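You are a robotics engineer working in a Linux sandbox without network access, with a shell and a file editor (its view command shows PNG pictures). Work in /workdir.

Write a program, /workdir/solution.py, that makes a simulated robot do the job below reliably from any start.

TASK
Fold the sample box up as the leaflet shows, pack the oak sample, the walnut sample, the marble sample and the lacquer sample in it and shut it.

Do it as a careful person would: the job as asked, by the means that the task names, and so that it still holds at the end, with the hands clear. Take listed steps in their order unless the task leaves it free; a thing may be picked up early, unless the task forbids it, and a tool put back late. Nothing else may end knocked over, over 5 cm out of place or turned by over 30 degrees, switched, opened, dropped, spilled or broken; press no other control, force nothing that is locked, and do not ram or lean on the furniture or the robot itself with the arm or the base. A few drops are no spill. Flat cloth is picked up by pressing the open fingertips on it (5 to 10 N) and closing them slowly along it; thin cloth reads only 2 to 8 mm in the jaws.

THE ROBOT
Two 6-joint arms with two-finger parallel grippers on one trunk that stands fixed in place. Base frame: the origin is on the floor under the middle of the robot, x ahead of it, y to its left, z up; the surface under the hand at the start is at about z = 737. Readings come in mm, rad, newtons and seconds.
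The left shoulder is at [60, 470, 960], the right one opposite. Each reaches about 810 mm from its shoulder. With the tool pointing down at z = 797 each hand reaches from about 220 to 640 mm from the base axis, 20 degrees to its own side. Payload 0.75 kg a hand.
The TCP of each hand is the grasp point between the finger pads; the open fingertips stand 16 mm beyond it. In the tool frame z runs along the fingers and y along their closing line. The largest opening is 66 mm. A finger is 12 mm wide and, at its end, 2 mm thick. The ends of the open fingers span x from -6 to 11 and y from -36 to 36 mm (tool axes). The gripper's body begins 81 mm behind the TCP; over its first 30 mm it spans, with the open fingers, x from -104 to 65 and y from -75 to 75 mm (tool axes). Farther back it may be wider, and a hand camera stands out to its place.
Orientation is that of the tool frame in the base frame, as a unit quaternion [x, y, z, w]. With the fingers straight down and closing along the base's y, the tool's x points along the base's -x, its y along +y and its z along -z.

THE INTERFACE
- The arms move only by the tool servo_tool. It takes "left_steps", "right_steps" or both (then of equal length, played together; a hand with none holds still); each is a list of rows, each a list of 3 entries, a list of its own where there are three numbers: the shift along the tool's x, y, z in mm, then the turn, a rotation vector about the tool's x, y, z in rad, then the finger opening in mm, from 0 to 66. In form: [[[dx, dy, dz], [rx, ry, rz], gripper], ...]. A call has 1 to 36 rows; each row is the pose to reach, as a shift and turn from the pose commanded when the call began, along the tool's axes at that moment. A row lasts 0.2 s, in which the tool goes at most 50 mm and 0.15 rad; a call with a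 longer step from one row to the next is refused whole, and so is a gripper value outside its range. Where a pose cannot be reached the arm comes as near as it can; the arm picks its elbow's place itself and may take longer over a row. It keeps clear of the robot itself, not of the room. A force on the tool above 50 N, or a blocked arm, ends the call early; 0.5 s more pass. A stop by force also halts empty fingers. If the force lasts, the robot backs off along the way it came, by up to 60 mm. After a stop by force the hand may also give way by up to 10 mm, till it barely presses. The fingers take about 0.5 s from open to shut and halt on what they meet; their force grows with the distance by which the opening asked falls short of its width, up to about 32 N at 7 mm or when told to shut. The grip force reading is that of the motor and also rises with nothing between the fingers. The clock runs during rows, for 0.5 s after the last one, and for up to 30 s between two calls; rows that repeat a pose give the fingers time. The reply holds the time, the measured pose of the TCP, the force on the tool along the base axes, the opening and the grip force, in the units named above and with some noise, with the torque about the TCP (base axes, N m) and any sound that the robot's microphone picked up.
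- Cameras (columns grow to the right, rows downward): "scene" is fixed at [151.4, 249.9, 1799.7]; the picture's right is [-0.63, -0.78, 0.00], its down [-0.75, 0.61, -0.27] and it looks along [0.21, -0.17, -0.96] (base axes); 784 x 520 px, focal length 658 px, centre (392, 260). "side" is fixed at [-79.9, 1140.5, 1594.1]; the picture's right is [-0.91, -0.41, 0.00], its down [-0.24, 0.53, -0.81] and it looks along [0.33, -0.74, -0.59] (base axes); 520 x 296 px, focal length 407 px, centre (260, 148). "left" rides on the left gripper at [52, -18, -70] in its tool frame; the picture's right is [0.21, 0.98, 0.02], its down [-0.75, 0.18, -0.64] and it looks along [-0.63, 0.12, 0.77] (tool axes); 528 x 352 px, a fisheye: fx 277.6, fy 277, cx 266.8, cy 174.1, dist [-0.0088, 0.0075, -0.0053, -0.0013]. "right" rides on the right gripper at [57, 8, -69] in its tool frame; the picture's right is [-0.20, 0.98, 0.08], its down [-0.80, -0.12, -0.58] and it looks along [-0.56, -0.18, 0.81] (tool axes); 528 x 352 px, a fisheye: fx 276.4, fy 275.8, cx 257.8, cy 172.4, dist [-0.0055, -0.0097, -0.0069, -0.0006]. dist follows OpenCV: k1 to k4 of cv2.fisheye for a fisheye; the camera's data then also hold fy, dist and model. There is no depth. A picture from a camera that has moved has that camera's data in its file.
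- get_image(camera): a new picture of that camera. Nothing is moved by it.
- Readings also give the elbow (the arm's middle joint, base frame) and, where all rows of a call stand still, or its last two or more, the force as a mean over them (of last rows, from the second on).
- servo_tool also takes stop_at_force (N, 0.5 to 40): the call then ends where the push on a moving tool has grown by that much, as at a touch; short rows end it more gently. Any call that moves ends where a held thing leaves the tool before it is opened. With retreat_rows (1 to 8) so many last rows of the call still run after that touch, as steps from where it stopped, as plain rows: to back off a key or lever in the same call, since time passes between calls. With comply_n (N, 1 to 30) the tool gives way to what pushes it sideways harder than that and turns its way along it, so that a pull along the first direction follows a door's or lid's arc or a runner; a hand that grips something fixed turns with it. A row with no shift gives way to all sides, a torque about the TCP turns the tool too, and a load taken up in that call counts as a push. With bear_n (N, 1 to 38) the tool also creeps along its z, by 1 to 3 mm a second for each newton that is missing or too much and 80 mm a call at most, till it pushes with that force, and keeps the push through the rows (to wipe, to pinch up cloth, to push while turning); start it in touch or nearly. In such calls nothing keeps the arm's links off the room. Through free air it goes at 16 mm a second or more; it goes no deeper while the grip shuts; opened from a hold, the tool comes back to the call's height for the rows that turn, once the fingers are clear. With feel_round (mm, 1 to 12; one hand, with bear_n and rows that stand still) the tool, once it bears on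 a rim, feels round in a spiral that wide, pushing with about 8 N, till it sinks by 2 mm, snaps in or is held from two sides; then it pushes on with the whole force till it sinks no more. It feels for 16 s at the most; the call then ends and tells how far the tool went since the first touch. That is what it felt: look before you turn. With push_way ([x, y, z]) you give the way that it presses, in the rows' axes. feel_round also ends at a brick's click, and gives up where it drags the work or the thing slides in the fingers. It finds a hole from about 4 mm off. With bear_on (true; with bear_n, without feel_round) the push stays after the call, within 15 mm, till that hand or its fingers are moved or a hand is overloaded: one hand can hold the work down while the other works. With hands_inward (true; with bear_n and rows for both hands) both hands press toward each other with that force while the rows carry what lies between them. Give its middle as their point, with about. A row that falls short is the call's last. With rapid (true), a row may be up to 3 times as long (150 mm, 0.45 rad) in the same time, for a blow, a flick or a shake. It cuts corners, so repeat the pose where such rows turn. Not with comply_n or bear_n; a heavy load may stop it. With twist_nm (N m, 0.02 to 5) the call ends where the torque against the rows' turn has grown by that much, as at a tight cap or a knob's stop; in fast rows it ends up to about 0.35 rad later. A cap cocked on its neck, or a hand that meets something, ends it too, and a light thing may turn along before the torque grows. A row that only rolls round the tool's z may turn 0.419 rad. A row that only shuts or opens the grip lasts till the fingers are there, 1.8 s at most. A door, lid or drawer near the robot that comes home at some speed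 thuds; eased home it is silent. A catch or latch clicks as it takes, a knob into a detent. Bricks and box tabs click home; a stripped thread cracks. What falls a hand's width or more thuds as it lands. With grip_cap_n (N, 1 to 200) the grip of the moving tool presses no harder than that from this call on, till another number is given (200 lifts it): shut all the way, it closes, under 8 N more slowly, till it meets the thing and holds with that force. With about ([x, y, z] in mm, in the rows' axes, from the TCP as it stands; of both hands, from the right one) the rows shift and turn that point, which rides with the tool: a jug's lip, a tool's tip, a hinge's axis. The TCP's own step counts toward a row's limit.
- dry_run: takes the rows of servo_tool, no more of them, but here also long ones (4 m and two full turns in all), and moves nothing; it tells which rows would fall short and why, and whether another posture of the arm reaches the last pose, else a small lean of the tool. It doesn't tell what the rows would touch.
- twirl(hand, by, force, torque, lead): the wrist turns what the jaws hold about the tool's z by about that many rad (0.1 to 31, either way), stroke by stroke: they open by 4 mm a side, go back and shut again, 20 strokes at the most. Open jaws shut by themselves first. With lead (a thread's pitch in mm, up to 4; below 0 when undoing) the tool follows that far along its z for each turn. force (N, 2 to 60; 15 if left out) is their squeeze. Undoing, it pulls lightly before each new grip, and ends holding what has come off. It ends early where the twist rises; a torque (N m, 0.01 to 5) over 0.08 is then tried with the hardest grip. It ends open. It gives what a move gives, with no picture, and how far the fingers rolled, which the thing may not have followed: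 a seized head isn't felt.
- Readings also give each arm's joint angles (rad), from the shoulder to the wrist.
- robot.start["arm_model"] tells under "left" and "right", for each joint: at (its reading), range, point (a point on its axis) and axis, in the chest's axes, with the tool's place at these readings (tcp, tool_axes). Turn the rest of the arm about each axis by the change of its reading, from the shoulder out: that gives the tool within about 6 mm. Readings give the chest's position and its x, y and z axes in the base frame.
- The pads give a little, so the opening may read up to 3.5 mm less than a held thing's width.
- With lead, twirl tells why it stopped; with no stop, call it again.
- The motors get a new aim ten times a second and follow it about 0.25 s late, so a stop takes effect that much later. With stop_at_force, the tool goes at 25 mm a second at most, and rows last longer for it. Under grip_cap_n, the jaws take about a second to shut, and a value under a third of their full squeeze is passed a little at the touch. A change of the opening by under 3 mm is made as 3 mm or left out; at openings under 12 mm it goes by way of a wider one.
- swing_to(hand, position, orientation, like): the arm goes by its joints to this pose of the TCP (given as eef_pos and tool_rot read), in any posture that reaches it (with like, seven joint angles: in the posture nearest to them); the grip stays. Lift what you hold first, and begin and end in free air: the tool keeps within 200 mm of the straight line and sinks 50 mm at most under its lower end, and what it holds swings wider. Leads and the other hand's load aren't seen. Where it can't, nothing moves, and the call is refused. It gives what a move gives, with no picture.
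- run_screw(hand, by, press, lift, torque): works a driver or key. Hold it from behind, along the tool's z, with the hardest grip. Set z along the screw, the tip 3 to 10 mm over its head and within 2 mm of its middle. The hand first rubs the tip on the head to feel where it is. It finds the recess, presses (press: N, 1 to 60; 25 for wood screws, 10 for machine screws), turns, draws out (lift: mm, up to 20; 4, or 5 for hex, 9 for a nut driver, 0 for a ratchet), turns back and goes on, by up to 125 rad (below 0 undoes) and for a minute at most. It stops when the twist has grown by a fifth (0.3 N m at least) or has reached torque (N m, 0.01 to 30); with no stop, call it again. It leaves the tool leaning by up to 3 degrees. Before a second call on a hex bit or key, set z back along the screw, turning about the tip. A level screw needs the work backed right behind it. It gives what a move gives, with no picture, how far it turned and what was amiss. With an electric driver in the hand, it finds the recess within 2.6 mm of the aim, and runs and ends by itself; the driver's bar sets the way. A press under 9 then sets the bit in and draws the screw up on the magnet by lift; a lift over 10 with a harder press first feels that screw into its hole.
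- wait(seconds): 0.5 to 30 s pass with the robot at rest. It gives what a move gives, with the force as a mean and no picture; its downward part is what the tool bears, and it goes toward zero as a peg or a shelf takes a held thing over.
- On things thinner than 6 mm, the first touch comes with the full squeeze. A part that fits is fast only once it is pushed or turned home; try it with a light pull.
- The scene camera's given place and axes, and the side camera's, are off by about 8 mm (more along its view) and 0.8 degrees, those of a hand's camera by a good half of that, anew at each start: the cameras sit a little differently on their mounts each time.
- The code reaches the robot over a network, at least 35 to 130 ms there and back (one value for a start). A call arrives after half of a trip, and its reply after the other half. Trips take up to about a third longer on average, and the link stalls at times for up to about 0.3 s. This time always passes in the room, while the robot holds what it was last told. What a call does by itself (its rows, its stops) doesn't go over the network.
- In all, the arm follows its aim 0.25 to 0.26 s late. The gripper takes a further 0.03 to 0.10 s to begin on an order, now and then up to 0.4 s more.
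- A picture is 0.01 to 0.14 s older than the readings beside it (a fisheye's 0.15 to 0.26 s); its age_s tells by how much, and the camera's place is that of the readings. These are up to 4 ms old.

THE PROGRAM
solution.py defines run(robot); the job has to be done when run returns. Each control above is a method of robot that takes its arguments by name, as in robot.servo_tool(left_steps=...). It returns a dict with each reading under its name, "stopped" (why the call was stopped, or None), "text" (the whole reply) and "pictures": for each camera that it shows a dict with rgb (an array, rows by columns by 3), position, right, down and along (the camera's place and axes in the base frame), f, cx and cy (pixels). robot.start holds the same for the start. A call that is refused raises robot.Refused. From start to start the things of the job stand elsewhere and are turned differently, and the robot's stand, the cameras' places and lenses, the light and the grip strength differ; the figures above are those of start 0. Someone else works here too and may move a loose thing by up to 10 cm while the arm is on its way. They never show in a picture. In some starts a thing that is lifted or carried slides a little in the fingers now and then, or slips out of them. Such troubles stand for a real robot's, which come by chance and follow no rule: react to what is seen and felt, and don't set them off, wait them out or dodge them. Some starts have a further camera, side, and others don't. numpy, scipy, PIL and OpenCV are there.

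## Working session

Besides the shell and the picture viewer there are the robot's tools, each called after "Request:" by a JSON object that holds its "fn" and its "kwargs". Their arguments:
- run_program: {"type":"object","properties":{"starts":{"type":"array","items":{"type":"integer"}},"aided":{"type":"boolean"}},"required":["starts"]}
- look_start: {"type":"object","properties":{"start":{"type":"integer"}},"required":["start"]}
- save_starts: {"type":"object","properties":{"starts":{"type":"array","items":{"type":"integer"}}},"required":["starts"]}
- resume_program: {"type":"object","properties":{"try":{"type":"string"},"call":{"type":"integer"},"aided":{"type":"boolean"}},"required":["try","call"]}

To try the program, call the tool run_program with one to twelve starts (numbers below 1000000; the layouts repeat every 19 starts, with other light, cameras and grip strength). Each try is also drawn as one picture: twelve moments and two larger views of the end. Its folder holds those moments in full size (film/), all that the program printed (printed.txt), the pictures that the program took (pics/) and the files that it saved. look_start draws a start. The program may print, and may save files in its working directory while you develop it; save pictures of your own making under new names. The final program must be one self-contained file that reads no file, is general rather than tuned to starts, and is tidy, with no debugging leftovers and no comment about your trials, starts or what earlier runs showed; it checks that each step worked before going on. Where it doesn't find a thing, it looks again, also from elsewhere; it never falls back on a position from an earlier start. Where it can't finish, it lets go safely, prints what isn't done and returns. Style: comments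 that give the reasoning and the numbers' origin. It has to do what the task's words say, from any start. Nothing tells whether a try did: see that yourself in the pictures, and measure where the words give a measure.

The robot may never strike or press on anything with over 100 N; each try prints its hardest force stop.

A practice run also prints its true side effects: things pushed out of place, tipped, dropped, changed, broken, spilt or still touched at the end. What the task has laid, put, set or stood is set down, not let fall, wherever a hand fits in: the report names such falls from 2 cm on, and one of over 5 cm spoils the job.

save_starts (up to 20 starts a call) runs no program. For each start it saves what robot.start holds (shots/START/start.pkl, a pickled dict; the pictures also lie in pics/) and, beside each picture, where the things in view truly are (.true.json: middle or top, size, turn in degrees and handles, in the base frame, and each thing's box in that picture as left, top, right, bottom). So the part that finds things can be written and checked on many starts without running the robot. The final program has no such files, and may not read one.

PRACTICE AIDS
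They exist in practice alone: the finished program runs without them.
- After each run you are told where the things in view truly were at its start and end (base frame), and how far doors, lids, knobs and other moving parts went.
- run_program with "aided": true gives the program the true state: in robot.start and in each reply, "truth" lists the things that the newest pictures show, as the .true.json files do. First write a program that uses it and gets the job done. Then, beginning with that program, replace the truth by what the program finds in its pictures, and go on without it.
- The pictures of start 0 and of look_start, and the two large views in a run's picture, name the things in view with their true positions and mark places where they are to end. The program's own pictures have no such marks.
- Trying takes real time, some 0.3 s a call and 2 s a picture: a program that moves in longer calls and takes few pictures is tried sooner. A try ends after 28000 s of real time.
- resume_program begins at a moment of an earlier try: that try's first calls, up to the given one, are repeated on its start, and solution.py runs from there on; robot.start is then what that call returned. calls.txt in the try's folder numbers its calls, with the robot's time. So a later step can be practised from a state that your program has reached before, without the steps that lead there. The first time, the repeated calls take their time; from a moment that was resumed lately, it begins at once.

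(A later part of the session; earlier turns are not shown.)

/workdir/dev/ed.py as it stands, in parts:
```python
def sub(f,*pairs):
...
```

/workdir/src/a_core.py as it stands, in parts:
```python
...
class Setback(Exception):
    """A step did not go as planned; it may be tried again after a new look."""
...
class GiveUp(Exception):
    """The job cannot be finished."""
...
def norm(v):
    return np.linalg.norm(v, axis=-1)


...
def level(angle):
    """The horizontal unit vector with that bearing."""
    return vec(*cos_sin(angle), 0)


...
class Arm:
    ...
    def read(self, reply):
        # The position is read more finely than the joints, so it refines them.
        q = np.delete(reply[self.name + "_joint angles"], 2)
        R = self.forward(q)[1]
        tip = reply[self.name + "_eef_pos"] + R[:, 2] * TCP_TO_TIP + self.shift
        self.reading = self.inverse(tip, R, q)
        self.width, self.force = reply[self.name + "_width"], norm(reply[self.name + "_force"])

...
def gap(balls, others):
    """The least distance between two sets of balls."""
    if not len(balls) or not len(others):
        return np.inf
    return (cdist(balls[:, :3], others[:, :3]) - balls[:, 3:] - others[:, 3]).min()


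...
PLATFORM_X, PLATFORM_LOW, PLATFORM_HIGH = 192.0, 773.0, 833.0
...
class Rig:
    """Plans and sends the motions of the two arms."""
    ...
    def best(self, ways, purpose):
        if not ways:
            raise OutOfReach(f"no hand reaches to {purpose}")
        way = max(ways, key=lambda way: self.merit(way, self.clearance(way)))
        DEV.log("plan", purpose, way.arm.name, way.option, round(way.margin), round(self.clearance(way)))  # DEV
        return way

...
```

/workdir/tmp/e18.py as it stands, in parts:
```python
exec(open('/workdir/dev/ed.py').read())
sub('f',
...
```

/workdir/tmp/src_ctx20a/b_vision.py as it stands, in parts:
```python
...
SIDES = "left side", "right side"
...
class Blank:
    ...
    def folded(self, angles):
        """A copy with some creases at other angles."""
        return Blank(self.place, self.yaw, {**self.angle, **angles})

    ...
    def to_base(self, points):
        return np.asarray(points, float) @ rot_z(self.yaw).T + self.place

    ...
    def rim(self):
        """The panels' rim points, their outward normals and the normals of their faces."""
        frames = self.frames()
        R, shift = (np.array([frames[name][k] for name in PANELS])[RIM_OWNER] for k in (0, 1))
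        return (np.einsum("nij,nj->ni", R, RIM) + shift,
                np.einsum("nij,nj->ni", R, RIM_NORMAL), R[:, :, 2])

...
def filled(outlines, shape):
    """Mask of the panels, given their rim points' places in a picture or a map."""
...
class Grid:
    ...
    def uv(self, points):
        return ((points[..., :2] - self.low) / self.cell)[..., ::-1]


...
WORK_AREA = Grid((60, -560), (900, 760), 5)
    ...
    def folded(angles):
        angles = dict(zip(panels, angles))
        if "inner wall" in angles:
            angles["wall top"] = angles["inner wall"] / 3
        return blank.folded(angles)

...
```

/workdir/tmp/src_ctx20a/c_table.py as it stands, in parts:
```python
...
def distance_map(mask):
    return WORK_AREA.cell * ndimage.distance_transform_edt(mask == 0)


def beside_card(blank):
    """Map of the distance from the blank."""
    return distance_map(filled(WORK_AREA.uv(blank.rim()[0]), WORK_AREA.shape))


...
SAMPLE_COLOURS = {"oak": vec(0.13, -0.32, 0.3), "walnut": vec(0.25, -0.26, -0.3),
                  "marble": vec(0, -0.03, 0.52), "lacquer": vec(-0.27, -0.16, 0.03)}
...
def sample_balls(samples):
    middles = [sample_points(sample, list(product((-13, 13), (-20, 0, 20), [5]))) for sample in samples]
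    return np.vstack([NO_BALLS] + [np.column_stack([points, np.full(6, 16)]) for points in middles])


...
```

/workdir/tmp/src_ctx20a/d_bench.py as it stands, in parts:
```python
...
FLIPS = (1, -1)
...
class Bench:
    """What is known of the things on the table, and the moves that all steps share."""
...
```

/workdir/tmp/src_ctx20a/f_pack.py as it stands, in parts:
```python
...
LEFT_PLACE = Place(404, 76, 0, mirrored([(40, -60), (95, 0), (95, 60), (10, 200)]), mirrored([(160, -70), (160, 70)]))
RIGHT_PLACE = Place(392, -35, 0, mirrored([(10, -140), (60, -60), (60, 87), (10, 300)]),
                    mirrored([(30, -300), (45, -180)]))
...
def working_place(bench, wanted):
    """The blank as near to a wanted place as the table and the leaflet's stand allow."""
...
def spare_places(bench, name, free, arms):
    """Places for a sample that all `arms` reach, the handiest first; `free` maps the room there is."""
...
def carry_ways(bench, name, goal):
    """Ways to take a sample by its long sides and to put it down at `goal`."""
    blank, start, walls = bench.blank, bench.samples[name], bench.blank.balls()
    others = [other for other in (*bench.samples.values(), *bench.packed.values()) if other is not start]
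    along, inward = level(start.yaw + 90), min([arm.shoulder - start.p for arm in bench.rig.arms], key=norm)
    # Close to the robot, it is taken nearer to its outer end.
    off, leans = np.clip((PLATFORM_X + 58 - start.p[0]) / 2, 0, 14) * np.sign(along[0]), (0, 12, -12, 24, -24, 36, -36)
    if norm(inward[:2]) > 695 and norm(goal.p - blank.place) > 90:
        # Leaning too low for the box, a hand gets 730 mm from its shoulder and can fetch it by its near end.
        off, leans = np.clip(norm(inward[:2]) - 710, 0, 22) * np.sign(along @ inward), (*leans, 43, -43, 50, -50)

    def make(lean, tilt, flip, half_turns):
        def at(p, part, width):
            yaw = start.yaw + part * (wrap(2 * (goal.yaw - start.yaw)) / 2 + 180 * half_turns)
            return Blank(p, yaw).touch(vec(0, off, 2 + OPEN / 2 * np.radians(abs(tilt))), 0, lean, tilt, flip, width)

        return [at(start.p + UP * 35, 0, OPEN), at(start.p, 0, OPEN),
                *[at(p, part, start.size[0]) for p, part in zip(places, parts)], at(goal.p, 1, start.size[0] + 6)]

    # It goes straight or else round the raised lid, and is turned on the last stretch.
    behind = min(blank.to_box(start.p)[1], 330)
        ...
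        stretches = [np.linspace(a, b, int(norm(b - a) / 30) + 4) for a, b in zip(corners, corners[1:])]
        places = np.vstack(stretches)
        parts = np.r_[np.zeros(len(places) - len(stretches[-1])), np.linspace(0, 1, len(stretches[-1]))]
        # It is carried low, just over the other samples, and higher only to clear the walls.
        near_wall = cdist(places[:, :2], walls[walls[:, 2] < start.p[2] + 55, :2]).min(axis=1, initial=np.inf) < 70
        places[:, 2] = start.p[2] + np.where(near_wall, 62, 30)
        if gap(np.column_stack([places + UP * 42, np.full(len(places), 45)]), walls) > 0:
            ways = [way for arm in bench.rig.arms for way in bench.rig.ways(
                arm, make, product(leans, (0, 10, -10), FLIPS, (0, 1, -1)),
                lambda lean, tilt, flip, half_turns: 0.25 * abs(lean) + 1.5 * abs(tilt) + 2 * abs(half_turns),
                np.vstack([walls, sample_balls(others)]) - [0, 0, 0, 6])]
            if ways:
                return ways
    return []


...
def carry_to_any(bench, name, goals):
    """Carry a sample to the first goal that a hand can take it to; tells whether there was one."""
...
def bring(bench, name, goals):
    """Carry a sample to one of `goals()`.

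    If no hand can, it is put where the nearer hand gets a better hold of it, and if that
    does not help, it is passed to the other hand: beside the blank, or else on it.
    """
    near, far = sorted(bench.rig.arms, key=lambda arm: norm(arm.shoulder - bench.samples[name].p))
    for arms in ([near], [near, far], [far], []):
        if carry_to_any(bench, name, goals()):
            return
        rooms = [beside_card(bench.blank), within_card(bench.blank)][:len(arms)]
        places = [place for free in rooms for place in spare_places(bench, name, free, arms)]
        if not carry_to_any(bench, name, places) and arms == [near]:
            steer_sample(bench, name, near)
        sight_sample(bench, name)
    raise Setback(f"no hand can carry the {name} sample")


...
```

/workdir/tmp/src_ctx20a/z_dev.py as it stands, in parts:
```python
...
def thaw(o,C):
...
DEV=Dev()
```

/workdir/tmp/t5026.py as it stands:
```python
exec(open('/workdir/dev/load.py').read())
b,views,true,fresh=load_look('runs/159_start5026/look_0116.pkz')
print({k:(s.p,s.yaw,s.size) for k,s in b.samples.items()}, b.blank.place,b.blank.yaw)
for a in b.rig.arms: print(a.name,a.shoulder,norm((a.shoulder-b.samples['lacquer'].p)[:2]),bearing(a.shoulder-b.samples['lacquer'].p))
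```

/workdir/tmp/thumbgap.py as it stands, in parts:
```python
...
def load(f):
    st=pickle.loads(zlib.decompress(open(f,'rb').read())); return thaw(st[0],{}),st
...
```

```bash
cd /workdir && cat dev/ed.py && cat > tmp/ed1.py <<'E'
exec(open('/workdir/dev/ed.py').read())
sub('f','''    along, inward = level(start.yaw + 90), min([arm.shoulder - start.p for arm in bench.rig.arms], key=norm)
    # Close to the robot, it is taken nearer to its outer end.
    off, leans = np.clip((PLATFORM_X + 58 - start.p[0]) / 2, 0, 14) * np.sign(along[0]), (0, 12, -12, 24, -24, 36, -36)
    if norm(inward[:2]) > 695 and norm(goal.p - blank.place) > 90:
        # Leaning too low for the box, a hand gets 730 mm from its shoulder and can fetch it by its near end.
        off, leans = np.clip(norm(inward[:2]) - 710, 0, 22) * np.sign(along @ inward), (*leans, 43, -43, 50, -50)

    def make(lean, tilt, flip, half_turns):
''','''    along, leans = level(start.yaw + 90), (0, 12, -12, 24, -24, 36, -36)

    def grips(arm):
        """How far off the sample's middle a hand takes it, and how it may lean."""
        inward = (arm.shoulder - start.p) * [1, 1, 0]
        if norm(inward) > 690 and norm(goal.p - blank.place) > 90:
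            # Leaning too low for the box, a hand gets 730 mm from its shoulder and can fetch it by its near end.
            return [np.clip(norm(inward) - 710, 0, 22) * np.sign(along @ inward)], (*leans, 43, -43, 50, -50)
        # Close to the robot, it is taken nearer to its outer end.
        return [np.clip((PLATFORM_X + 58 - start.p[0]) / 2, 0, 14) * np.sign(along[0])], leans

    def make(off, lean, tilt, flip, half_turns):
''','''                arm, make, product(leans, (0, 10, -10), FLIPS, (0, 1, -1)),
                lambda lean, tilt, flip, half_turns: 0.25''','''                arm, make, product(*grips(arm), (0, 10, -10), FLIPS, (0, 1, -1)),
                lambda off, lean, tilt, flip, half_turns: 0.25''')
E
python3 tmp/ed1.py && cat >> tmp/t5026.py <<'E'
name='lacquer'
stops=[LEFT_PLACE,RIGHT_PLACE]
def freemap(bench):
    grid, places = WORK_AREA, [working_place(bench, stop) for stop in stops]
    rims = [place.folded(bench.blank.angle).rim()[0] for place in [bench.blank, *places]]
    swept = sum(filled(grid.uv(rim), grid.shape) for ends in zip(rims, rims[1:]) for rim in np.linspace(*ends, 12))
    for stop, place in zip(stops, places):
        cv2.fillConvexPoly(swept, grid.uv(place.to_base([(x, y, 0) for x, y in stop.clear])).astype(np.int32), 1)
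    return distance_map(swept)
free=freemap(b)
goals=spare_places(b,name,free,[b.rig.right]); print(len(goals))
t=time.time()
for g in goals:
    w=carry_ways(b,name,g); print(g.p,round(g.yaw),[(x.arm.name,x.option,round(x.margin)) for x in w][:4])
    if w: break
print(time.time()-t)
E
python3 tmp/t5026.py
```

```text
def sub(f,*pairs):
    import glob
    p=glob.glob(f'/workdir/src/{f}_*.py')[0] if len(f)==1 else f; s=open(p).read()
    for a,b in zip(pairs[::2],pairs[1::2]):
        if isinstance(a,tuple):
            i=s.index(a[0]); j=s.index(a[1],i+1) if a[1] else len(s); s=s[:i]+b+s[j:]
        else:
            assert s.count(a)==1,(s.count(a),a); s=s.replace(a,b)
    open(p,'w').write(s)
{'oak': (array([ 627.  , -153.  ,  736.23]), 68, array([49.82, 63.6 , 19.08])), 'walnut': (array([510.  , 144.  , 736.23]), 124, array([47., 60., 18.])), 'marble': (array([ 550.  , -220.  ,  736.23]), np.float64(-62.969139740157004), array([49.82, 63.6 , 19.08])), 'lacquer': (array([574.5 ,  22.5 , 736.23]), 120, array([49.82, 63.6 , 19.08]))} [319.09 124.2  736.44] 24.29458124464675
left [ 60.  470.  959.9] 681.8845210151056 138.98402111930733
right [  60.  -470.   959.9] 712.2264387117344 -136.2515458414372
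4
[ 590.   -300.    736.23] -72 [('right', (np.float64(2.2264387117344313), 50, -10, 1, 0), 4), ('right', (np.float64(2.2264387117344313), 50, -10, -1, 0), 0)]
0.25252866744995117
```

```bash
cd /workdir && ls -lt dev | head -30; ls -lt tmp/*.py | head -20; ls -d runs/*/state_1.pkz | awk -F'start' '{split($2,a,"/"); print a[1]%19, $0}' | sort -n | awk '{l[$1]=$2} END{for(k in l) print k,l[k]}' | sort -n
```

```text
total 340
-rw-r--r-- 1 agent agent   821 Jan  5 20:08 frontsum.py
-rw-r--r-- 1 agent agent   799 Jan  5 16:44 prysum.py
-rw-r--r-- 1 agent agent  4115 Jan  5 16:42 x21.py
-rw-r--r-- 1 agent agent   300 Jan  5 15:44 x20.py
-rw-r--r-- 1 agent agent  3715 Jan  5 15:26 x19.py
-rw-r--r-- 1 agent agent  3683 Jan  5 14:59 x18b.py
-rw-r--r-- 1 agent agent  3395 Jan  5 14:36 x18.py
-rw-r--r-- 1 agent agent  2104 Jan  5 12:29 oncard2.py
-rw-r--r-- 1 agent agent  2555 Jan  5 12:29 oncard.py
-rw-r--r-- 1 agent agent   791 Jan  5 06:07 slots.py
-rw-r--r-- 1 agent agent  1455 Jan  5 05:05 glare_t.py
-rw-r--r-- 1 agent agent   974 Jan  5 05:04 glare_s.py
-rw-r--r-- 1 agent agent  1205 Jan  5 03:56 front.py
-rw-r--r-- 1 agent agent   622 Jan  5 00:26 pry4.py
-rw-r--r-- 1 agent agent  1992 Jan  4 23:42 kin.py
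-rw-r--r-- 1 agent agent   982 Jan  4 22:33 kin3.py
-rwxr-xr-x 1 agent agent   333 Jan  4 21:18 mkx.sh
-rw-r--r-- 1 agent agent   854 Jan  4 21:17 pry3.py
-rw-r--r-- 1 agent agent  1122 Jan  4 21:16 e26.py
-rw-r--r-- 1 agent agent  1320 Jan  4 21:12 e25.py
-rw-r--r-- 1 agent agent  1772 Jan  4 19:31 slide.py
-rw-r--r-- 1 agent agent  1076 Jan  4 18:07 pry2.py
-rwxr-xr-x 1 agent agent   300 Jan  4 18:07 pry.sh
-rwxr-xr-x 1 agent agent   304 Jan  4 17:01 r.sh
-rw-r--r-- 1 agent agent  1708 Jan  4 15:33 trk.py
-rw-r--r-- 1 agent agent   652 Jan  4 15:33 ov.py
-rw-r--r-- 1 agent agent  1314 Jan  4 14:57 sum.py
-rw-r--r-- 1 agent agent   438 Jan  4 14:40 ov_fn.py
-rw-r--r-- 1 agent agent   612 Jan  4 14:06 tip.py
-rw-r--r-- 1 agent agent   1120 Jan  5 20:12 tmp/t5026.py
-rw-r--r-- 1 agent agent   1717 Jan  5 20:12 tmp/ed1.py
-rw-r--r-- 1 agent agent    256 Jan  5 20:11 tmp/t5016.py
-rw-r--r-- 1 agent agent   1108 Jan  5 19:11 tmp/hook9.py
-rw-r--r-- 1 agent agent   1466 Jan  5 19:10 tmp/thumbgap.py
-rw-r--r-- 1 agent agent    109 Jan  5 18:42 tmp/p9.py
-rw-r--r-- 1 agent agent 126148 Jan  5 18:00 tmp/final_e.py
-rw-r--r-- 1 agent agent 125576 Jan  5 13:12 tmp/final_d.py
-rw-r--r-- 1 agent agent    363 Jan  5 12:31 tmp/inj.py
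-rw-r--r-- 1 agent agent   2653 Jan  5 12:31 tmp/e18.py
-rw-r--r-- 1 agent agent 125245 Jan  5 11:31 tmp/final_c.py
-rw-r--r-- 1 agent agent 125242 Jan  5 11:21 tmp/final_b.py
-rw-r--r-- 1 agent agent    402 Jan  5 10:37 tmp/far.py
-rw-r--r-- 1 agent agent 124409 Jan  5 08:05 tmp/final_a.py
-rw-r--r-- 1 agent agent    641 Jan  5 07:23 tmp/t4.py
-rw-r--r-- 1 agent agent    812 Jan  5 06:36 tmp/t3.py
-rw-r--r-- 1 agent agent    761 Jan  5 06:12 tmp/t2.py
-rw-r--r-- 1 agent agent    450 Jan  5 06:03 tmp/t1.py
-rw-r--r-- 1 agent agent    762 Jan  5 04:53 tmp/t.py
-rw-r--r-- 1 agent agent  24225 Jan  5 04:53 tmp/b_old.py
0 runs/159_start5016/state_1.pkz
1 runs/159_start5017/state_1.pkz
2 runs/159_start5018/state_1.pkz
3 runs/128_start79/state_1.pkz
4 runs/155_start23/state_1.pkz
5 runs/159_start5097/state_1.pkz
6 runs/128_start82/state_1.pkz
7 runs/125_start64/state_1.pkz
8 runs/125_start65/state_1.pkz
9 runs/156_start28/state_1.pkz
10 runs/159_start5026/state_1.pkz
11 runs/125_start68/state_1.pkz
12 runs/159_start5028/state_1.pkz
13 runs/159_start5010/state_1.pkz
14 runs/159_start5011/state_1.pkz
15 runs/159_start5012/state_1.pkz
16 runs/159_start5013/state_1.pkz
17 runs/159_start5014/state_1.pkz
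18 runs/159_start5015/state_1.pkz
```

```bash
cd /workdir && cat > dev/virt.py <<'E'
exec(open('/workdir/dev/load.py').read())
import os
S={}
for f in sorted(glob.glob('/workdir/runs/*/state_1.pkz'),key=os.path.getmtime): S[int(f.split('start')[1].split('/')[0])%19]=f
DEV.log=lambda *a:None; DEV.state=lambda *a:None
def sight_sample(b,n): pass
Bench.alone=lambda s,p,w:s.rig.best(w,p); Bench.reach=Bench.leave=lambda *a:None; Rig.move=lambda *a,**k:None
_steer=steer_sample
def steer_sample(b,n,a):
    s=b.samples[n]; r=_steer(b,n,a); b.hist.append(f'steer {n[0]} {a.name} {b.samples[n] is not s}'); return r
def carry(b,n,goal,ways):
    b.count+=1
    if b.count==b.when:
        s=b.samples[n]; others=sample_balls([o for o in b.samples.values() if o is not s])
        for _ in range(200):
            t=s._replace(p=s.p+level(b.rng.uniform(0,360))*b.rng.uniform(40,100)); B=sample_balls([t])
            if gap(B,others)>0 and b.table.read(b.table.inside,B).min()>16 and b.table.read(b.table.from_stand,B).min()>20 and b.table.read(beside_card(b.blank),B).min()>16 and min(norm((a.shoulder-t.p)[:2]) for a in b.rig.arms)<740:
                b.samples[n]=t; b.hist.append(f'MOVED {n} {t.p[:2].round()} {t.yaw:.0f}'); raise Setback('moved')
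    w=b.rig.best(ways,''); b.hist.append(f'{n[0]}{w.arm.name[0]}{w.margin:.0f}'); b.samples[n]=goal
def trial(L,seed):
    b=thaw(pickle.loads(zlib.decompress(open(S[L],'rb').read()))[0],{}); b.rng=np.random.default_rng(seed*100+L); b.count=0; b.when=b.rng.integers(1,4); b.hist=[]
    def att(f,*a):
        for i in range(3):
            try: return f(b,*a)
            except Setback as e: err=e; b.hist.append(str(e)) if str(e)!='moved' else 0
        raise GiveUp(err)
    try:
        att(clear_samples,[LEFT_PLACE,RIGHT_PLACE])
        g=working_place(b,LEFT_PLACE); b.blank.place,b.blank.yaw=g.place,g.yaw
        b.blank.angle.update({k:82 for k in(*SIDES,'right back ear','left back ear')})
        att(clear_samples,[RIGHT_PLACE,RIGHT_PLACE])
        g=working_place(b,RIGHT_PLACE); b.blank.place,b.blank.yaw=g.place,g.yaw
        b.blank.angle.update(ANG)
        for n in SAMPLE_COLOURS: att(pack,n)
        return True,b
    except GiveUp as e: return False,b
f=sorted(glob.glob('/workdir/runs/159*/state_14.pkz'))[0]; ANG=thaw(pickle.loads(zlib.decompress(open(f,'rb').read()))[0],{}).blank.angle
if __name__=='__main__':
    jobs=[tuple(map(int,a.split(':'))) for a in sys.argv[1:]] if ':' in sys.argv[1] else [(L,s) for s in range(int(sys.argv[1]),int(sys.argv[2])) for L in range(19)]
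    for L,seed in jobs:
        t=time.time(); ok,b=trial(L,seed); print('OK ' if ok else 'BAD',f'{L}:{seed}',f'{time.time()-t:.0f}s',' | '.join(b.hist),flush=True)
E
export OMP_NUM_THREADS=1 OPENBLAS_NUM_THREADS=1; (timeout 240 python3 dev/virt.py 0 10 > tmp/v0.txt 2>&1 &) ; timeout 240 python3 dev/virt.py 10 20 > tmp/v1.txt 2>&1; cat tmp/v0.txt tmp/v1.txt | cut -c1-3 | sort | uniq -c; grep -hv ^OK tmp/v0.txt tmp/v1.txt | cut -c1-260; head -20 tmp/v0.txt | cut -c1-200
```

```text
      1 BAD
    123 OK 
BAD 13:11 79s or48 | wr37 | MOVED marble [ 698. -134.] 156 | lr33 | or10 | wr7 | steer m right False | no hand can carry the marble sample | steer m right False | no hand can carry the marble sample | steer m right False | no hand can carry the marble sample
OK  0:0 8s lr48 | or31 | MOVED walnut [511. -12.] 56 | mr19 | wl0 | wr34 | or8 | wr7 | mr9 | lr6
OK  1:0 3s or48 | MOVED marble [ 298. -165.] 68 | mr31 | wr26 | or11 | wr6 | mr8 | lr7
OK  2:0 3s or25 | wr33 | MOVED lacquer [336.  22.] 28 | lr19 | or8 | wr6 | mr9 | lr7
OK  3:0 3s wr29 | mr24 | MOVED lacquer [392. -83.] 96 | lr24 | or20 | or20 | wr8 | mr13 | lr8
OK  4:0 3s wr34 | lr20 | MOVED oak [ 460. -133.] 20 | or22 | or8 | wr7 | mr10 | lr6
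OK  5:0 2s wr42 | lr35 | MOVED oak [604. -60.] 156 | ml23 | or4 | wr7 | ml11 | lr9
OK  6:0 3s lr44 | MOVED walnut [353.   1.] 0 | mr24 | wr21 | or26 | or8 | wr7 | mr9 | lr6
OK  7:0 3s mr37 | wr48 | MOVED lacquer [ 337. -140.] 12 | lr20 | or47 | or8 | wr6 | mr9 | lr6
OK  8:0 3s lr23 | or48 | MOVED marble [ 566. -140.] 52 | mr25 | wr20 | or8 | wr6 | mr9 | lr6
OK  9:0 3s or25 | MOVED lacquer [ 461. -160.] 148 | lr48 | mr22 | or10 | wr3 | mr10 | lr8
OK  10:0 4s mr43 | lr10 | MOVED walnut [534. 231.] 124 | wl26 | wl8 | wr10 | or3 | wr4 | mr11 | lr7
OK  11:0 3s MOVED marble [ 389. -291.] 36 | mr37 | lr46 | wr21 | or19 | wr7 | mr10 | lr7
OK  12:0 3s or10 | MOVED walnut [475.   1.] 88 | wr22 | ml16 | mr14 | ll47 | or7 | wr4 | mr3 | ll8
OK  13:0 2s or48 | wr37 | MOVED marble [ 663. -232.] 156 | lr33 | or10 | wr7 | mr15 | lr8
OK  14:0 3s MOVED walnut [ 347. -234.] 116 | wr37 | lr48 | mr24 | or21 | or8 | wr6 | mr9 | lr6
OK  15:0 3s mr40 | lr45 | MOVED walnut [ 372. -137.] 124 | wr24 | or15 | or8 | wr6 | mr9 | lr6
OK  16:0 6s wr20 | MOVED oak [370. -11.] 40 | or25 | ll7 | lr21 | mr21 | or10 | wr8 | mr11 | lr9
OK  17:0 2s lr29 | wr46 | MOVED oak [606. -64.] 100 | mr34 | or4 | wr6 | mr9 | lr7
OK  18:0 3s wr48 | or48 | MOVED oak [ 368. -446.] -76 | or9 | wr7 | mr10 | lr8
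OK  0:1 3s lr48 | or31 | MOVED walnut [469. -87.] 56 | wr20 | mr34 | or8 | wr6 | mr8 | lr6
```

```bash
cd /workdir && cat > tmp/ed2.py <<'E'
exec(open('/workdir/dev/ed.py').read())
sub('f','''        if not carry_to_any(bench, name, places) and arms == [near]:
            steer_sample(bench, name, near)
''','''        if not carry_to_any(bench, name, places) and len(arms) == 1:
            steer_sample(bench, name, arms[0])
''')
E
python3 tmp/ed2.py; export OMP_NUM_THREADS=1 OPENBLAS_NUM_THREADS=1; (timeout 420 python3 dev/virt.py $(for s in $(seq 20 60); do echo 10:$s 5:$s 12:$s; done) > tmp/v0.txt 2>&1 &) ; (timeout 420 python3 dev/virt.py 20 40 > tmp/v1.txt 2>&1 &); cat src/e_fold.py | head -420
```

```text
# ---------------------------------------------------------------- folding

# A crease bends elastically by 14 degrees and yields beyond. Held for some seconds,
# it comes to rest at 0.6 of the farthest angle that it was bent to.
KEPT, SET_TIME = 0.6, 14
LEANS = (0, 10, -10, 20, -20, 30, -30)


def check(bench, panel, low, high):
    if not low <= bench.blank.angle[panel] <= high:
        bench.unsure[panel] = high + 25
        raise Setback(f"the {panel} stands at {bench.blank.angle[panel]:.0f} degrees")


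def overbend(bench, panel, rest):
    """How far to bend a crease for it to rest at an angle; farther if it fell short before."""
    short = rest - bench.blank.angle[panel]
    return (rest + (min(short, 8) if short < 25 else 0)) / KEPT


def pry(bench, arm, panel, length, places, height):
    """Raise a flat panel's edge, `length` beyond its crease, so that a finger gets under it.

    One fingertip presses on the card short of the crease and the other draws the edge
    toward it; then the hand tips over with the edge.
    """
    blank, rig = bench.blank, bench.rig
    _, outward, crease, _ = PANELS[panel]
    if blank.height(panel) > height:
        return

    def at(z, tilt, width, along, lean, flip):
        point = level(outward) * (crease + length + spare - OPEN) + level(outward + 90) * along
        return blank.touch(point + UP * z, outward, lean, tilt, flip, width, -1)

    def make(*option):
        return [at(*pose, *option) for pose in ((18, -7, OPEN), *[(2, tilt, 54) for tilt in (2, 15, 28, 42)])]

    def tip(finger):
        return arm.pose.p + finger * way.option[2] * arm.pose.R[:, 1] * arm.width / 2

    def feel(z, tilt, finger):
        rig.move(arm, [at(z, tilt, OPEN, *way.option)], turn=0.05, dwell=1)
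        return tip(finger)[2]

    spare = 6  # between the edge and the outer fingertip
    way = bench.alone(f"lift the {panel}", rig.ways(
        arm, make, product(places, range(-30, 31, 5), FLIPS),
        lambda along, lean, flip: 0.05 * abs(along) + 0.6 * abs(lean),
        sample_balls(bench.samples.values()) + [0, 0, 0, 5]))
    bench.reach(way, UP * 60)
    bench.expect({panel: 25})
    for _ in range(3):  # feel for the table with the outer tip and for the card with the inner
        arm.push = -21 * UP
        drop = -feel(8, -7, 1) + feel(CARD, 1, -1)
        DEV.state(bench, f"drop {drop:.1f}", arm)  # DEV
        if drop > 0.9:
            break
        bench.leave(arm, UP * 10)  # both stood on the card
        spare += 3
        rig.move(arm, [at(18, -7, OPEN, *way.option)])

    def jaws(tilt, width=length - 10):
        # The hand follows the inner tip where that has slid, or it would drag the blank.
        pose = at(CARD, tilt, min(arm.width, 59) - max(tilt, 0) / 14, *way.option)
        return opened(shifted(pose, (tip(-1) - inner) * [1, 1, 0]), width)

    def squeeze(pose, turn=0.03, dwell=0, grip=9):
        rig.move(arm, [pose], turn=turn, dwell=dwell, grip_cap_n=grip)
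        DEV.state(bench, f"tipped {np.degrees(np.arcsin(way.option[2] * pose.R[2, 1])):.1f} G{DEV.force.get(arm.name + '_grip', 0):.0f}", arm)  # DEV

    # The jaws shut with the outer tip just off the table, which may end short of it.
    # Then that tip goes right down, to have all of the edge's height to hold on to.
    # The inner tip slides easily meanwhile, and must not get beyond the crease.
    tilt, least = -np.degrees(((drop if drop < 4.5 else CARD) - 1) / OPEN), length - 0.5
    rig.move(arm, [at(CARD, tilt, OPEN, *way.option)], turn=0.03)
    inner, outer, away = tip(-1), tip(1), level(outward + blank.yaw)
    squeeze(jaws(tilt, least), dwell=5)
    if (outer - tip(1)) @ away < 2:  # it still sticks to the table
        squeeze(jaws(tilt + 0.9, least), dwell=3)
    loose = max(arm.width - 1, least)
    lowest, low, shut = jaws(tilt - 2, loose), jaws(tilt - 1, loose), jaws(tilt - 0.8, least - 4)
    squeeze(lowest, dwell=1)
    # A joint that hardly moves at first would stay stuck, so all are set on their way now.
    arm.heading = np.sign(arm.inverse(*jaws(15)[:2], arm.goal_q) - arm.goal_q)
    # An arm that draws in as it tips loses 6 N of its push to the friction in its joints.
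    arm.push = -(21 + 6 * ((inner - arm.shoulder) @ away > 0)) * UP - 4 * away
    squeeze(low, dwell=1)
    squeeze(shut, dwell=4)
    if panel in SIDES or bench.setbacks % 3:
        # On flat card the inner tip holds a third to a half of its push, and that limits the grip.
        # A panel that slips off stays a little bent, backs that tip and so takes more grip next time.
        hardest = 21 if bench.setbacks % 2 else 13.5
        squeeze(jaws(-0.5, least - 4))
        rig.bear_down(arm, 33)
        for tilt, push in ((3, 35), (7, 39), (11, 39), (16, 38), (23, 35), (32, 31), (41, 30)):
            arm.push = arm.push - UP * np.clip(0.7 * (push - arm.force), -7, 3)
            squeeze(jaws(tilt), turn=0.015, grip=min(11.5 + 0.7 * tilt, hardest))
            if arm.width < length - 8:  # the edge has slipped off
                break
    else:  # the inner wall mostly comes with a light grip, since two creases share its bend
        squeeze(jaws(18), turn=0.05)
        squeeze(jaws(38), turn=0.07)
    rig.wait(5)
    # The jaws open about the inner tip, which presses less, lest they drive it into the table.
    arm.push, held = -10 * UP, arm.pose
    rig.move(arm, [opened(shifted(held, UP + way.option[2] * held.R[:, 1] * more / 2), held.width + more)
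                   for more in (0, 0, 4, 8, 12)], dwell=1, grip_cap_n=200)
    bench.leave(arm, UP * 55 + away * 8)
    bench.look(arm, level(outward)[1] * crease)
    if blank.height(panel) <= height:
        raise Setback(f"the {panel} did not come up")


def fold_side(bench, side):
    """Leaflet, step 2: a finger pushes a side wall up and over."""
    blank, rig, arm = bench.blank, bench.rig, bench.rig.left
    _, outward, crease, _ = PANELS[side]
    pry(bench, arm, side, 48, (0, 30, -30, 60, -60), 16)
    start = np.clip(blank.angle[side] - 20, 7, 60)
    over = np.linspace(92, 138, 5)  # from about 130 on, its ears wedge on the flat walls

    def make(y, lean, first_tilt, flip):
        def at(angle, r, tilt, less=(0, 0)):
            out, z = r * cos_sin(angle) + CARD / 2 * cos_sin(angle - 90) + (crease, CARD / 2) - less
            return blank.touch(level(outward) * out + (0, y, z), outward, lean, tilt, flip, 60, 1)

        # Up to upright the edge rides on the pad, 11 mm above its tip; then the tip pushes.
        return [at(start, 53, first_tilt),
                *[at(max(angle, start + 10), 48, first_tilt, (4, 11)) for angle in (19, 35, 50, 65, 80)],
                *[at(angle, 37, 0) for angle in over]]

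    if not 71 < blank.angle[side] < 100:
        ways = rig.ways(arm, make, product((25, 45, 65), LEANS, (-8, 0), FLIPS),
                        lambda y, lean, tilt, flip: 0.1 * y + 0.15 * abs(lean) + tilt,
                        sample_balls(bench.samples.values()))
        # The wall comes far over the floor, so the holding fingers stand off the middle.
        ways = [way._replace(balls=np.vstack([way.balls, blank.folded({side: 125}).balls()])) for way in ways]
        way = bench.held(f"fold the {side}", ways, on_card(-40, -60, -105, x=-14 * level(outward)[0]), [0])
        bench.reach(way, UP * 60)
        bench.expect({side: 79})
        inward = -level(outward + blank.yaw)
        arm.push = 2 * inward
        rig.move(arm, way.poses[1:7], step=5)
        arm.push = 3 * inward - 4 * UP
        rig.move(arm, way.poses[7:], step=5)
        rig.insist(arm, tipped(outward + blank.yaw, -over[-1])[:, 2])
        DEV.state(bench, "over", arm)  # DEV
        rig.wait(SET_TIME)
        arm.push = np.zeros(3)
        # On the way back the inner finger frees the wall, should its ears have wedged.
        astride = shifted(way.poses[7], -21 * inward - 9 * UP)
        rig.move(arm, way.poses[-2:6:-1] + [astride, opened(shifted(astride, -17 * inward), 36)],
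                 step=8, dwell=1, touching=True)
        bench.leave(arm, UP * 45)
        bench.look(arm, 0)
    check(bench, side, 71, 100)


def fold_ear(bench, ear):
    """Leaflet, step 3: jaws that do not quite grip turn an ear in about its crease."""
    blank, rig = bench.blank, bench.rig
    side = PANELS[ear].parent
    back = PANELS[ear].outward > 0
    # A back ear that is short of square jams the back wall; the front wall pushes its own in.
    arm, rest, least = (rig.left, 93, 87) if back else (rig.right, 86, 76)
    edge = (level(PANELS[side].outward) * 137.5 + level(PANELS[ear].outward) * 118)[:2]
    over = overbend(bench, ear, rest)

    def make(lean, flip):
        def at(angle, lead, width, side_at=blank.angle[side]):
            def pinch(angles):
                return blank.folded(angles).pinch(ear, edge, PANELS[side].outward, 0, flip, width)

            top = pinch({ear: angle, side: side_at}).p
            R = tipped(bearing(arm.shoulder - top), lean) @ pinch({ear: angle + lead, side: 90}).R
            return Pose(top + 13 * R[:, 2], R, width)

        # The side is first pulled out a little, or the ear would catch on the flat wall's edge.
        # Last it is drawn upright, as friction then keeps it 5 degrees steeper.
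        start = blank.angle[ear]
        first = [at(angle, lead, 9, 73) for angle, lead in ((-3, 0), (0, 18), (25, 18)) if start < 20]
        return [at(start, 0, 36), at(start, 0, 9), *first,
                *[at(angle, 18, 9) for angle in np.linspace(max(start, 40), over, 7)],
                at(135, 18, 9, 90), at(115, 12, 9, 90), at(108, 5, 16, 88), at(100, 0, 28, 85)]

    if blank.angle[ear] < least:
        ways = rig.ways(arm, make, product((0, 8, 15, 22, 30), FLIPS), lambda lean, flip: 0.7 * lean)
        spots = on_card(-40, -60, -105) if back else on_card(40, 65, 110, 150)
        way = bench.held(f"fold the {ear}", ways, spots, [edge[1]])
        bench.reach(way, UP * 40)
        bench.expect({ear: rest})
        rig.move(arm, way.poses[1:2], dwell=3, grip_cap_n=200)
        rig.move(arm, way.poses[2:-4], step=6, touching=True)
        rig.insist(arm)
        DEV.state(bench, "over", arm)  # DEV
        rig.wait(SET_TIME)
        rig.move(arm, way.poses[-4:], step=8, dwell=2, touching=True)
        bench.leave(arm, UP * 40)
        bench.look(arm, edge[1] * 0.7)
    check(bench, ear, least, 110)


def front_strip(wall, curl, along, off):
    """Point in the box frame, `along` the inner wall and `off` its outer face.

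    `wall` is the front wall's angle and `curl` the sum of the two creases at its top,
    of which the outer one takes about a third.
    """
    top = curl / 3
    out, z = (48.1 * cos_sin(wall) + 6.9 * cos_sin(wall + top) + along * cos_sin(wall + curl)
              + off * cos_sin(wall + curl - 90))
    return vec(0, -86.5 - out, CARD / 2 + z)


def straddle(blank, rear, front, lean, flip):
    """The pose with one fingertip on each of two points in the box's middle plane."""
    tilt = bearing((front - rear)[1:] * [-1, 1])
    return blank.touch(rear, -90, lean, tilt, flip, norm(front - rear), -1)


def fold_front(bench):
    """Leaflet, steps 4 and 5: raise the front wall, roll it over the ears and lock it.

    The back of one finger pushes the strip up and over. Then the other finger backs
    the wall, and the jaws close the inner wall on it.
    """
    blank, rig, arm = bench.blank, bench.rig, bench.rig.right
    creases = ("front wall", "wall top", "inner wall")
    if rig.clicks:  # it clicked home before a setback
        note_locked(bench)
        return bench.look(arm, -60)
    # After a setback the edge may be lower than it looks, so now and then more is asked for.
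    pry(bench, arm, "inner wall", 46.5, (0,), 17 if bench.setbacks % 3 == 1 else 12)

    def make(x, lean, flip):
        # The strip may start half folded. The fingertip leads it once it slopes by less than
        # 36 degrees, and keeps the wall short of upright, or that would wedge between the sides.
        wall_now, curl_now = blank.angle["front wall"], max(sum(map(blank.angle.get, creases[1:])), 25)
        path = [(0, curl_now - 18, 54, -40, 0), (0, curl_now - 10, 37, -40, 0)] + [
            (wall, max(curl, curl_now), along, tilt, width) for wall, curl, along, tilt, width in (
                (10, 32, 33, -40, 20), (25, 38, 32, -38, 50), (40, 44, 32, -36, 62), (57, 48, 32, -36, 62),
                (72, 52, 33, -36, 62), (84, 55, 35, -36, 62), (86, 72, 37, -36, 62), (84, 95, 37, -36, 62))]
        rising = [blank.touch(front_strip(max(wall, wall_now), curl, along, 3), -90, lean, tilt, flip, width, -1)
                  for wall, curl, along, tilt, width in path]
        if curl_now > 85:
            # A push on the inner wall would only curl it more, so the front wall's top rides on the other
            # pad, 12 mm from its tip. That starts low, as a strip that has not locked may yet spring out.
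            rising = [blank.touch(front_strip(wall, 0, -7, 1.5) + 12 * vec(0, *cos_sin(-max(wall, 50))),
                                  -90, lean, -40, flip, OPEN, 1)
                      for wall in np.linspace(np.clip(wall_now - 12, 15, 40), 80, len(path))]
        closing = [straddle(blank, front_strip(89 - short, curl, 37, 1.5) + (0, -1, 3),
                            vec(0, -88 - short, 19.5), lean, flip)
                   for curl, short in ((105, 7), (120, 7), (135, 7), (150, 6), (165, 4), (180, 2))]
        # It works off the middle, to leave room for the other hand on the wall.
        return [shifted(pose, level(blank.yaw) * x) for pose in (*rising, *closing, rocked(blank, closing[-1], 18))]

    def press(lean, tilt, flip):
        R = rot_z(blank.yaw) @ hand_axes(0, lean, tilt, flip)
        return [Pose(blank.to_base((-60, -82.5, z)) - back * R[:, 2], R, 0)  # the soft arm is commanded to the last
                for z, back in ((62, 25), (62, 0), (53, 0), (25, 0))]

    bench.rest(arm)
    presses = rig.ways(rig.left, press, product((12, 20, 28), (20, 26, 34, 42), FLIPS),
                       lambda lean, tilt, flip: 0.5 * abs(lean - 18) + 0.5 * abs(tilt - 26))
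    ways, thumbs = [], {}
    for way in rig.ways(arm, make, product((35, 48, 60), LEANS, FLIPS), lambda x, lean, flip: 0.4 * x + 0.6 * abs(lean),
                        sample_balls(bench.samples.values())):
        # The other hand holds the floor down for the first 13 poses, comes to the wall
        # at the last but one and presses on it at the last.
        balls = np.split(way.balls, len(way.poses))
        beside = [thumb for thumb in presses if rig.apart(arm, balls[-2], thumb.balls) > 0
                  and rig.apart(arm, balls[-1], np.split(thumb.balls, 2)[1]) > -4]
        if beside:
            thumbs[way.option] = rig.best(beside, "press on the front wall")
            ways.append(way._replace(balls=np.vstack(balls[:13]), cost=way.cost + thumbs[way.option].cost))
    way = bench.held("fold the front wall", ways, on_card(40, 65, 110), [-110])
    DEV.mark(bench, 9, "front")  # DEV
    bench.reach(way, -55 * way.poses[0].R[:, 2])
    bench.expect(dict(zip(creases, (65, 25, 80))))
    rig.move(arm, way.poses[1:8], step=6, touching=True, grip_cap_n=200)
    DEV.state(bench, "up", arm)  # DEV
    # The ears are in the way till they have been pressed down. The jaws must wait for that,
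    # or the fingertip would slide up to the crease, where it has no leverage.
    arm.push = -6 * UP
    for pose in way.poses[8:-1]:
        if pose is way.poses[-5]:
            bench.rest(bench.holder)
        for part in between(arm.goal, [pose], 6, 0.1):
            rig.move(arm, [part])
            arm.push = -UP * np.interp(arm.pose.p[2] - part.p[2], [0, 6, 14], [3, 7, 22])
        DEV.state(bench, "curl", arm)  # DEV
    rig.move(arm, [opened(arm.goal, 0)], dwell=3)
    DEV.state(bench, "pinch", arm)  # DEV
    if arm.width > 13:  # the tabs have jammed on the floor; tipping the wall out lifts them
        upright, arm.push = arm.goal, -3 * UP
        for pose in (swung(upright, blank.to_base((0, -88, 0)), tipped(blank.yaw - 90, 14)), upright):
            rig.move(arm, [pose], turn=0.05, dwell=3)
            DEV.state(bench, "unjam", arm)  # DEV
    if 5 < arm.width < 21:
        lock_front(bench, thumbs[way.option])
    if rig.clicks:
        note_locked(bench)
    else:
        arm.push = np.zeros(3)
        rig.move(arm, way.poses[-4:8:-1], step=6, touching=True)
    bench.leave(arm, UP * 65)
    bench.look(arm, -60)
    if not rig.clicks:
        raise Setback("the front wall's tabs did not click home")
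    check(bench, "front wall", 80, 100)


def note_locked(bench):
    """With the tabs home, the sides and the front stand square, which pictures could not tell."""
    bench.blank.angle.update({panel: 89.5 for panel in PANELS if re.search("side|front|top|inner", panel)})
    bench.unsure, bench.last_unsure = {}, {}


def rocked(blank, pose, angle):
    """Shut jaws on the front wall, tipped inward about its top."""
    return swung(opened(pose, 0), blank.to_base((0, -88, 49)), tipped(blank.yaw + 90, angle))


def lock_front(bench, thumb):
    """Get the pinched inner wall's tabs down into their slots, which takes some 30 N.

    The left fingertips press on the wall's top, and rocking the right jaws drags it down.
    """
    blank, rig, arm = bench.blank, bench.rig, bench.rig.right
    pinched = arm.pose
    blank.place = blank.to_base((0, blank.to_box(pinched.p)[1] - pinched.width / 2 + 87.5, 0))  # it follows the jaws
    blank.angle.update({"front wall": 90, "wall top": 57, "inner wall": 123})
    thumb = thumb._replace(poses=thumb.make(*thumb.option)[1:])
    bench.reach(thumb, -25 * thumb.poses[0].R[:, 2])
    rig.move(thumb.arm, thumb.poses[1:2], step=3, touching=True)
    DEV.state(bench, f"thumb {thumb.option}", thumb.arm)  # DEV
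    rig.bear_down(thumb.arm, 38)
    DEV.state(bench, "thumb", thumb.arm)  # DEV
    arm.push = -10 * UP
    # Rocking back, the jaws slip and get a tighter hold.
    for back, forth in ((0, 14), (-4, 18), (-4, 18), (-4, 22), (-4, 18)):
        locked = rig.clicks > 1
        rig.move(arm, [rocked(blank, pinched, back), rocked(blank, pinched, forth)], turn=0.035, dwell=3)
        DEV.state(bench, f"rock {forth} L{thumb.arm.force:.0f}", arm)  # DEV
        rig.wait(SET_TIME)
        DEV.state(bench, "thumb", thumb.arm)  # DEV
        if rig.clicks:
            note_locked(bench)
        if locked:  # the stroke after the click takes the tabs fully home
            break
    # The rocked hand's forearm hangs over the other hand, so it goes upright first.
    arm.push = np.zeros(3)
    rig.move(arm, [opened(arm.goal, 30), opened(pinched, 30)], dwell=2, touching=True)
    bench.leave(thumb.arm, 9 * UP - 25 * thumb.arm.goal.R[:, 2])
    bench.rest(thumb.arm)


def lid_slope(blank):
    """The lid's angle with the table: 0 when flat, 180 when shut."""
    return blank.angle["back wall"] + blank.angle["lid"]


def lid_point(blank, along, panel="lid"):
    """The point of the box frame on the outside of lid or flap, `along` from its crease."""
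    R, shift = blank.frames()[panel]
    return blank.to_box(R @ vec(0, PANELS[panel].crease + along, 0) + shift)


def look_at_lid(blank):
    return lid_point(blank, 110)[1:]


BOX_HOLDS = [*on_card(0, -25), WALL_TOP]


def raise_back_wall(bench):
    """Leaflet, step 6: lift the lid by its flap; the back wall's crease, being farthest, yields.

    The right hand holds the front wall. It first tips the box by that, which lifts the
    flap far enough off the table for the left jaws to get round it.
    """
    blank, rig, arm, holder = bench.blank, bench.rig, bench.rig.left, bench.rig.right

    def hold(lean, flip):
        pose = blank.touch(vec(0, -83.3, 20), -90, lean, 0, flip, 30)
        return [pose, swung(opened(pose, 6.5), blank.to_base((0, -88, 0)), tipped(blank.yaw - 90, 6))]

    def make(lean, flip):
        def at(wall, lid, slope, width=7):
            angles = {"back wall": wall, "lid": lid, "flap": slope - wall - lid}
            return blank.folded(angles).pinch("flap", (0, 316), 90, lean, flip, width)

        # The hand clears the table at 45 degrees and stays within reach up to 75.
        start = max(blank.angle["back wall"], 0) + 5
        first = at(start, 0, 45, OPEN)
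        return [shifted(first, level(blank.yaw + 90) * 55), first,
                *[at(start + (90 - start) * part, 6 * part, 45 + 30 * part) for part in np.linspace(0, 1, 10)],
                at(72, 3, 66), at(56, 2, 56), at(42, 2, 48), at(42, 2, 48, 50)]

    if blank.angle["back wall"] < 28:
        options = list(product((0, 15, -15, 30, -30), FLIPS))
        grip = bench.alone("hold the front wall", rig.ways(holder, hold, options, lambda lean, flip: abs(lean)))
        bench.reach(grip, UP * 50)
        way = rig.best(rig.ways(arm, make, options, lambda lean, flip: 0.3 * abs(lean)), "raise the back wall")
        bench.reach(way, UP * 40)
        bench.expect({"back wall": 38, "lid": 3, "flap": 3})
        rig.move(holder, [opened(holder.goal, 6.5)], dwell=3, touching=True, grip_cap_n=200)
        rig.move(holder, grip.poses[1:], turn=0.03, dwell=2)
        DEV.state(bench, f"tipped {DEV.truth.get('flap', {}).get('centre')}", holder)  # DEV
        rig.move(arm, way.poses[1:2], step=8, dwell=1)
        DEV.state(bench, "round", arm)  # DEV
        rig.move(arm, way.poses[2:3], step=2, dwell=3, touching=True, grip_cap_n=200)
        DEV.state(bench, "grip", arm)  # DEV
        holder.push = -8 * UP
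        rig.move(holder, [opened(grip.poses[0], 6.5)], turn=0.03)
        rig.move(arm, way.poses[3:-4], step=12, touching=True)
        DEV.state(bench, "over", arm)  # DEV
```

```bash
cd /workdir && cat tmp/hook9.py; for s in 5018 5097; do echo == $s; grep -v "head pan" runs/159_start$s/log.txt | sed -n '/===== 9/,/===== 10/p' | grep -E "HOOK|SETBACK|look|=====|!!" | cut -c1-170 | tail -22; done; sed -n 400,440p src/a_core.py
```

```text
DEV.patience=22
_lock,_front=lock_front,fold_front
DEV.mode=None
def lock_front(bench,thumb):
    if DEV.mode is None:
        DEV.mode=int(abs(bench.rig.robot.start['left_eef_pos'][0]+bench.rig.robot.start['right_force'][0])*10)%3
        DEV.log('HOOK mode',DEV.mode)
        if DEV.mode: raise Setback('forced')
    _lock(bench,thumb)
def _front2(bench):
    if DEV.mode==2:
        DEV.mode=0
        blank,rig,arm=bench.blank,bench.rig,bench.rig.right
        def make(lean,flip):
            return [blank.touch(front_strip(w,105,6,1.5),-90,lean,-15,flip,0) for w in np.linspace(blank.angle['front wall']+6,0,7)]
        way=bench.held('press down',rig.ways(arm,make,product(LEANS,FLIPS),lambda l,f:abs(l)),on_card(40,65,110),[-110])
        bench.reach(way._replace(poses=[shifted(way.poses[0],UP*8)]),UP*40); rig.move(arm,way.poses[1:],step=6,touching=True); DEV.state(bench,'down',arm); rig.wait(3)
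        bench.leave(arm,UP*50+level(blank.yaw-90)*20); bench.expect({'front wall':40,'wall top':25,'inner wall':80}); bench.look(arm,-110)
    _front(bench)
STEPS[9]=(STEPS[9][0],STEPS[9][1],_front2)
== 5018
#1018   look 0.94 [397. -32.] 1 err -2,1,2,0 
#1024 SETBACK something is in the right hand's way
#1038   look 0.95 [400. -29.] 3 err -3,2,2,1 WT=29(est 25) IW=72(est 76)
#1049   look 0.94 [401. -30.] 3 err -2,1,2,1 IW=72(est 76)
#1055 SETBACK something is in the right hand's way
#1069   look 0.96 [403. -26.] 5 err -3,2,2,1 WT=29(est 24) IW=72(est 76)
#1088   look 0.94 [391. -36.] 0 err -3,2,2,0 IW=72(est 77)
#1098   look 0.95 [393. -38.] 0 err -2,1,2,0 IW=72(est 76)
#1104 SETBACK something is in the right hand's way
#1118   look 0.95 [396. -34.] 2 err -3,1,2,0 
#1130   look 0.93 [398. -35.] 2 err -3,1,2,0 
#1136 SETBACK something is in the right hand's way
#1150   look 0.94 [401. -33.] 3 err -3,1,2,0 IW=77
#1160   look 0.96 [402. -33.] 3 err -2,2,2,0 
#1166 SETBACK something is in the right hand's way
#1180   look 0.95 [404. -30.] 4 err -4,2,2,0 WT=29(est 25) RFE=78
#1192   look 0.95 [390. -36.] -1 err -3,2,1,0 IW=77(est 80)
#1203   look 0.96 [391. -37.] -1 err -2,1,2,0 
#1209 SETBACK something is in the right hand's way
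#1223   look 0.94 [392. -33.] 1 err -3,1,2,0 WT=26 RFE=73(est 79)
#1243   look 0.92 [393. -34.] 1 err -3,1,2,0 RFE=73(est 79)
#1249 SETBACK something is in the right hand's way
== 5097
#702   look 0.93 [411. -20.] 11 err -1,2,0,1 
#726   look 0.96 [401. -12.] 8 err -2,2,0,0 
#735   look 0.89 [401. -12.] 8 err -1,1,0,0 
#740 SETBACK something is in the right hand's way
#754   look 0.95 [402. -11.] 8 err -1,2,0,0 
#765   look 0.85 [403. -11.] 8 err -1,2,0,0 
#770 SETBACK something is in the right hand's way
#784   look 0.94 [402. -11.] 8 err -1,2,0,0 
#796   look 0.85 [403. -12.] 8 err 0,1,0,0 
#813 !! servo_tool stopped in row 1 (right hand): the held thing left the tool; the commanded pose is now the measured one
#818 !! servo_tool stopped in row 1 (right hand): the held thing left the tool; the commanded pose is now the measured one
#824 !! dry_run left hand would fall short: row 12, 13 (row 12: the arm would meet the other arm; short by 39.0 mm and 0.105 rad; another posture of the arm reaches the l
#826 !! dry_run left hand would fall short: row 17, 18 (row 17: the arm would meet the other arm; short by 9.0 mm and 0.017 rad; another posture of the arm reaches the la
#836 !! servo_tool heard: click, click
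#848 !! servo_tool left hand out of reach, approached as far as the arm can: row 3 (row 3: the arm would meet the other arm; short by 25.0 mm and 0.07 rad)
#848 SETBACK the left arm was stopped: out of reach
#850 !! dry_run left hand would fall short: row 1 (row 1: the arm would meet the other arm; short by 39.0 mm and 0.105 rad; another posture of the arm reaches the last po
#851 !! dry_run left hand would fall short: row 1, 2, 3, 4, 5 (row 1: the arm would meet the other arm; short by 14.0 mm and 0.0 rad; another posture of the arm reaches t
#852 !! dry_run left hand would fall short: row 1, 2, 3, 4, 5, 6, 7 (row 1: the arm would meet the other arm; short by 31.0 mm and 0.0 rad; another posture of the arm rea
#868   look 0.94 [401. -11.] 8 err -2,2,0,1 
#872   look 0.90 [401. -12.] 7 err -2,2,0,0 
#872 ===== 10 raise the back wall t=1952
                row = re.search(r"in row (\d+)", reply["text"])
                rows = split[(int(row.group(1)) if row else len(split[:36])) - 1:]
            elif reply["stopped"] or "out of reach" in reply["text"]:
                arm.start_over(width)
                other.stopped()
                raise Setback(f"the {arm.name} arm was stopped: {reply['stopped'] or 'out of reach'}")

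    def settle(self, arm):
        """In free air, close in on the goal until it is met to about a millimetre."""
        for _ in range(3):
            if norm(arm.pose.p - arm.goal.p) > 1.2:
                self.move(arm, [arm.goal])
        if norm(arm.pose.p - arm.goal.p) > 6:
            arm.trim[:] = 0
            raise Setback(f"something is in the {arm.name} hand's way")

    def insist(self, arm, along=None):
        """Against springy card the arm gives by about 2 mm a newton: push to make that up.

        With `along`, only what is missing in that direction counts.
        """
        for _ in range(2):
            short = arm.goal.p - arm.pose.p
            if along is not None:
                short = along * (along @ short)
            if norm(short) > 1.2:
                arm.push = arm.push + np.clip(0.7 * short, -4, 4)
                self.move(arm, [arm.goal])

    def bear_down(self, arm, force):
        """Press hard, going by the force reading, since that stops a call at 50 N."""
        for _ in range(4):
            arm.push = arm.push - UP * np.clip(0.8 * (force - arm.force), -5, 18)
            self.move(arm, [arm.goal])

    def pin_command(self, arm):
        """Rows count from the last command, which only swing_to sets outright."""
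        if not arm.command_known:
            arm.trim[:] = 0
            command = arm.command_for(arm.goal_q)
            p, R = arm.tcp(command)
```

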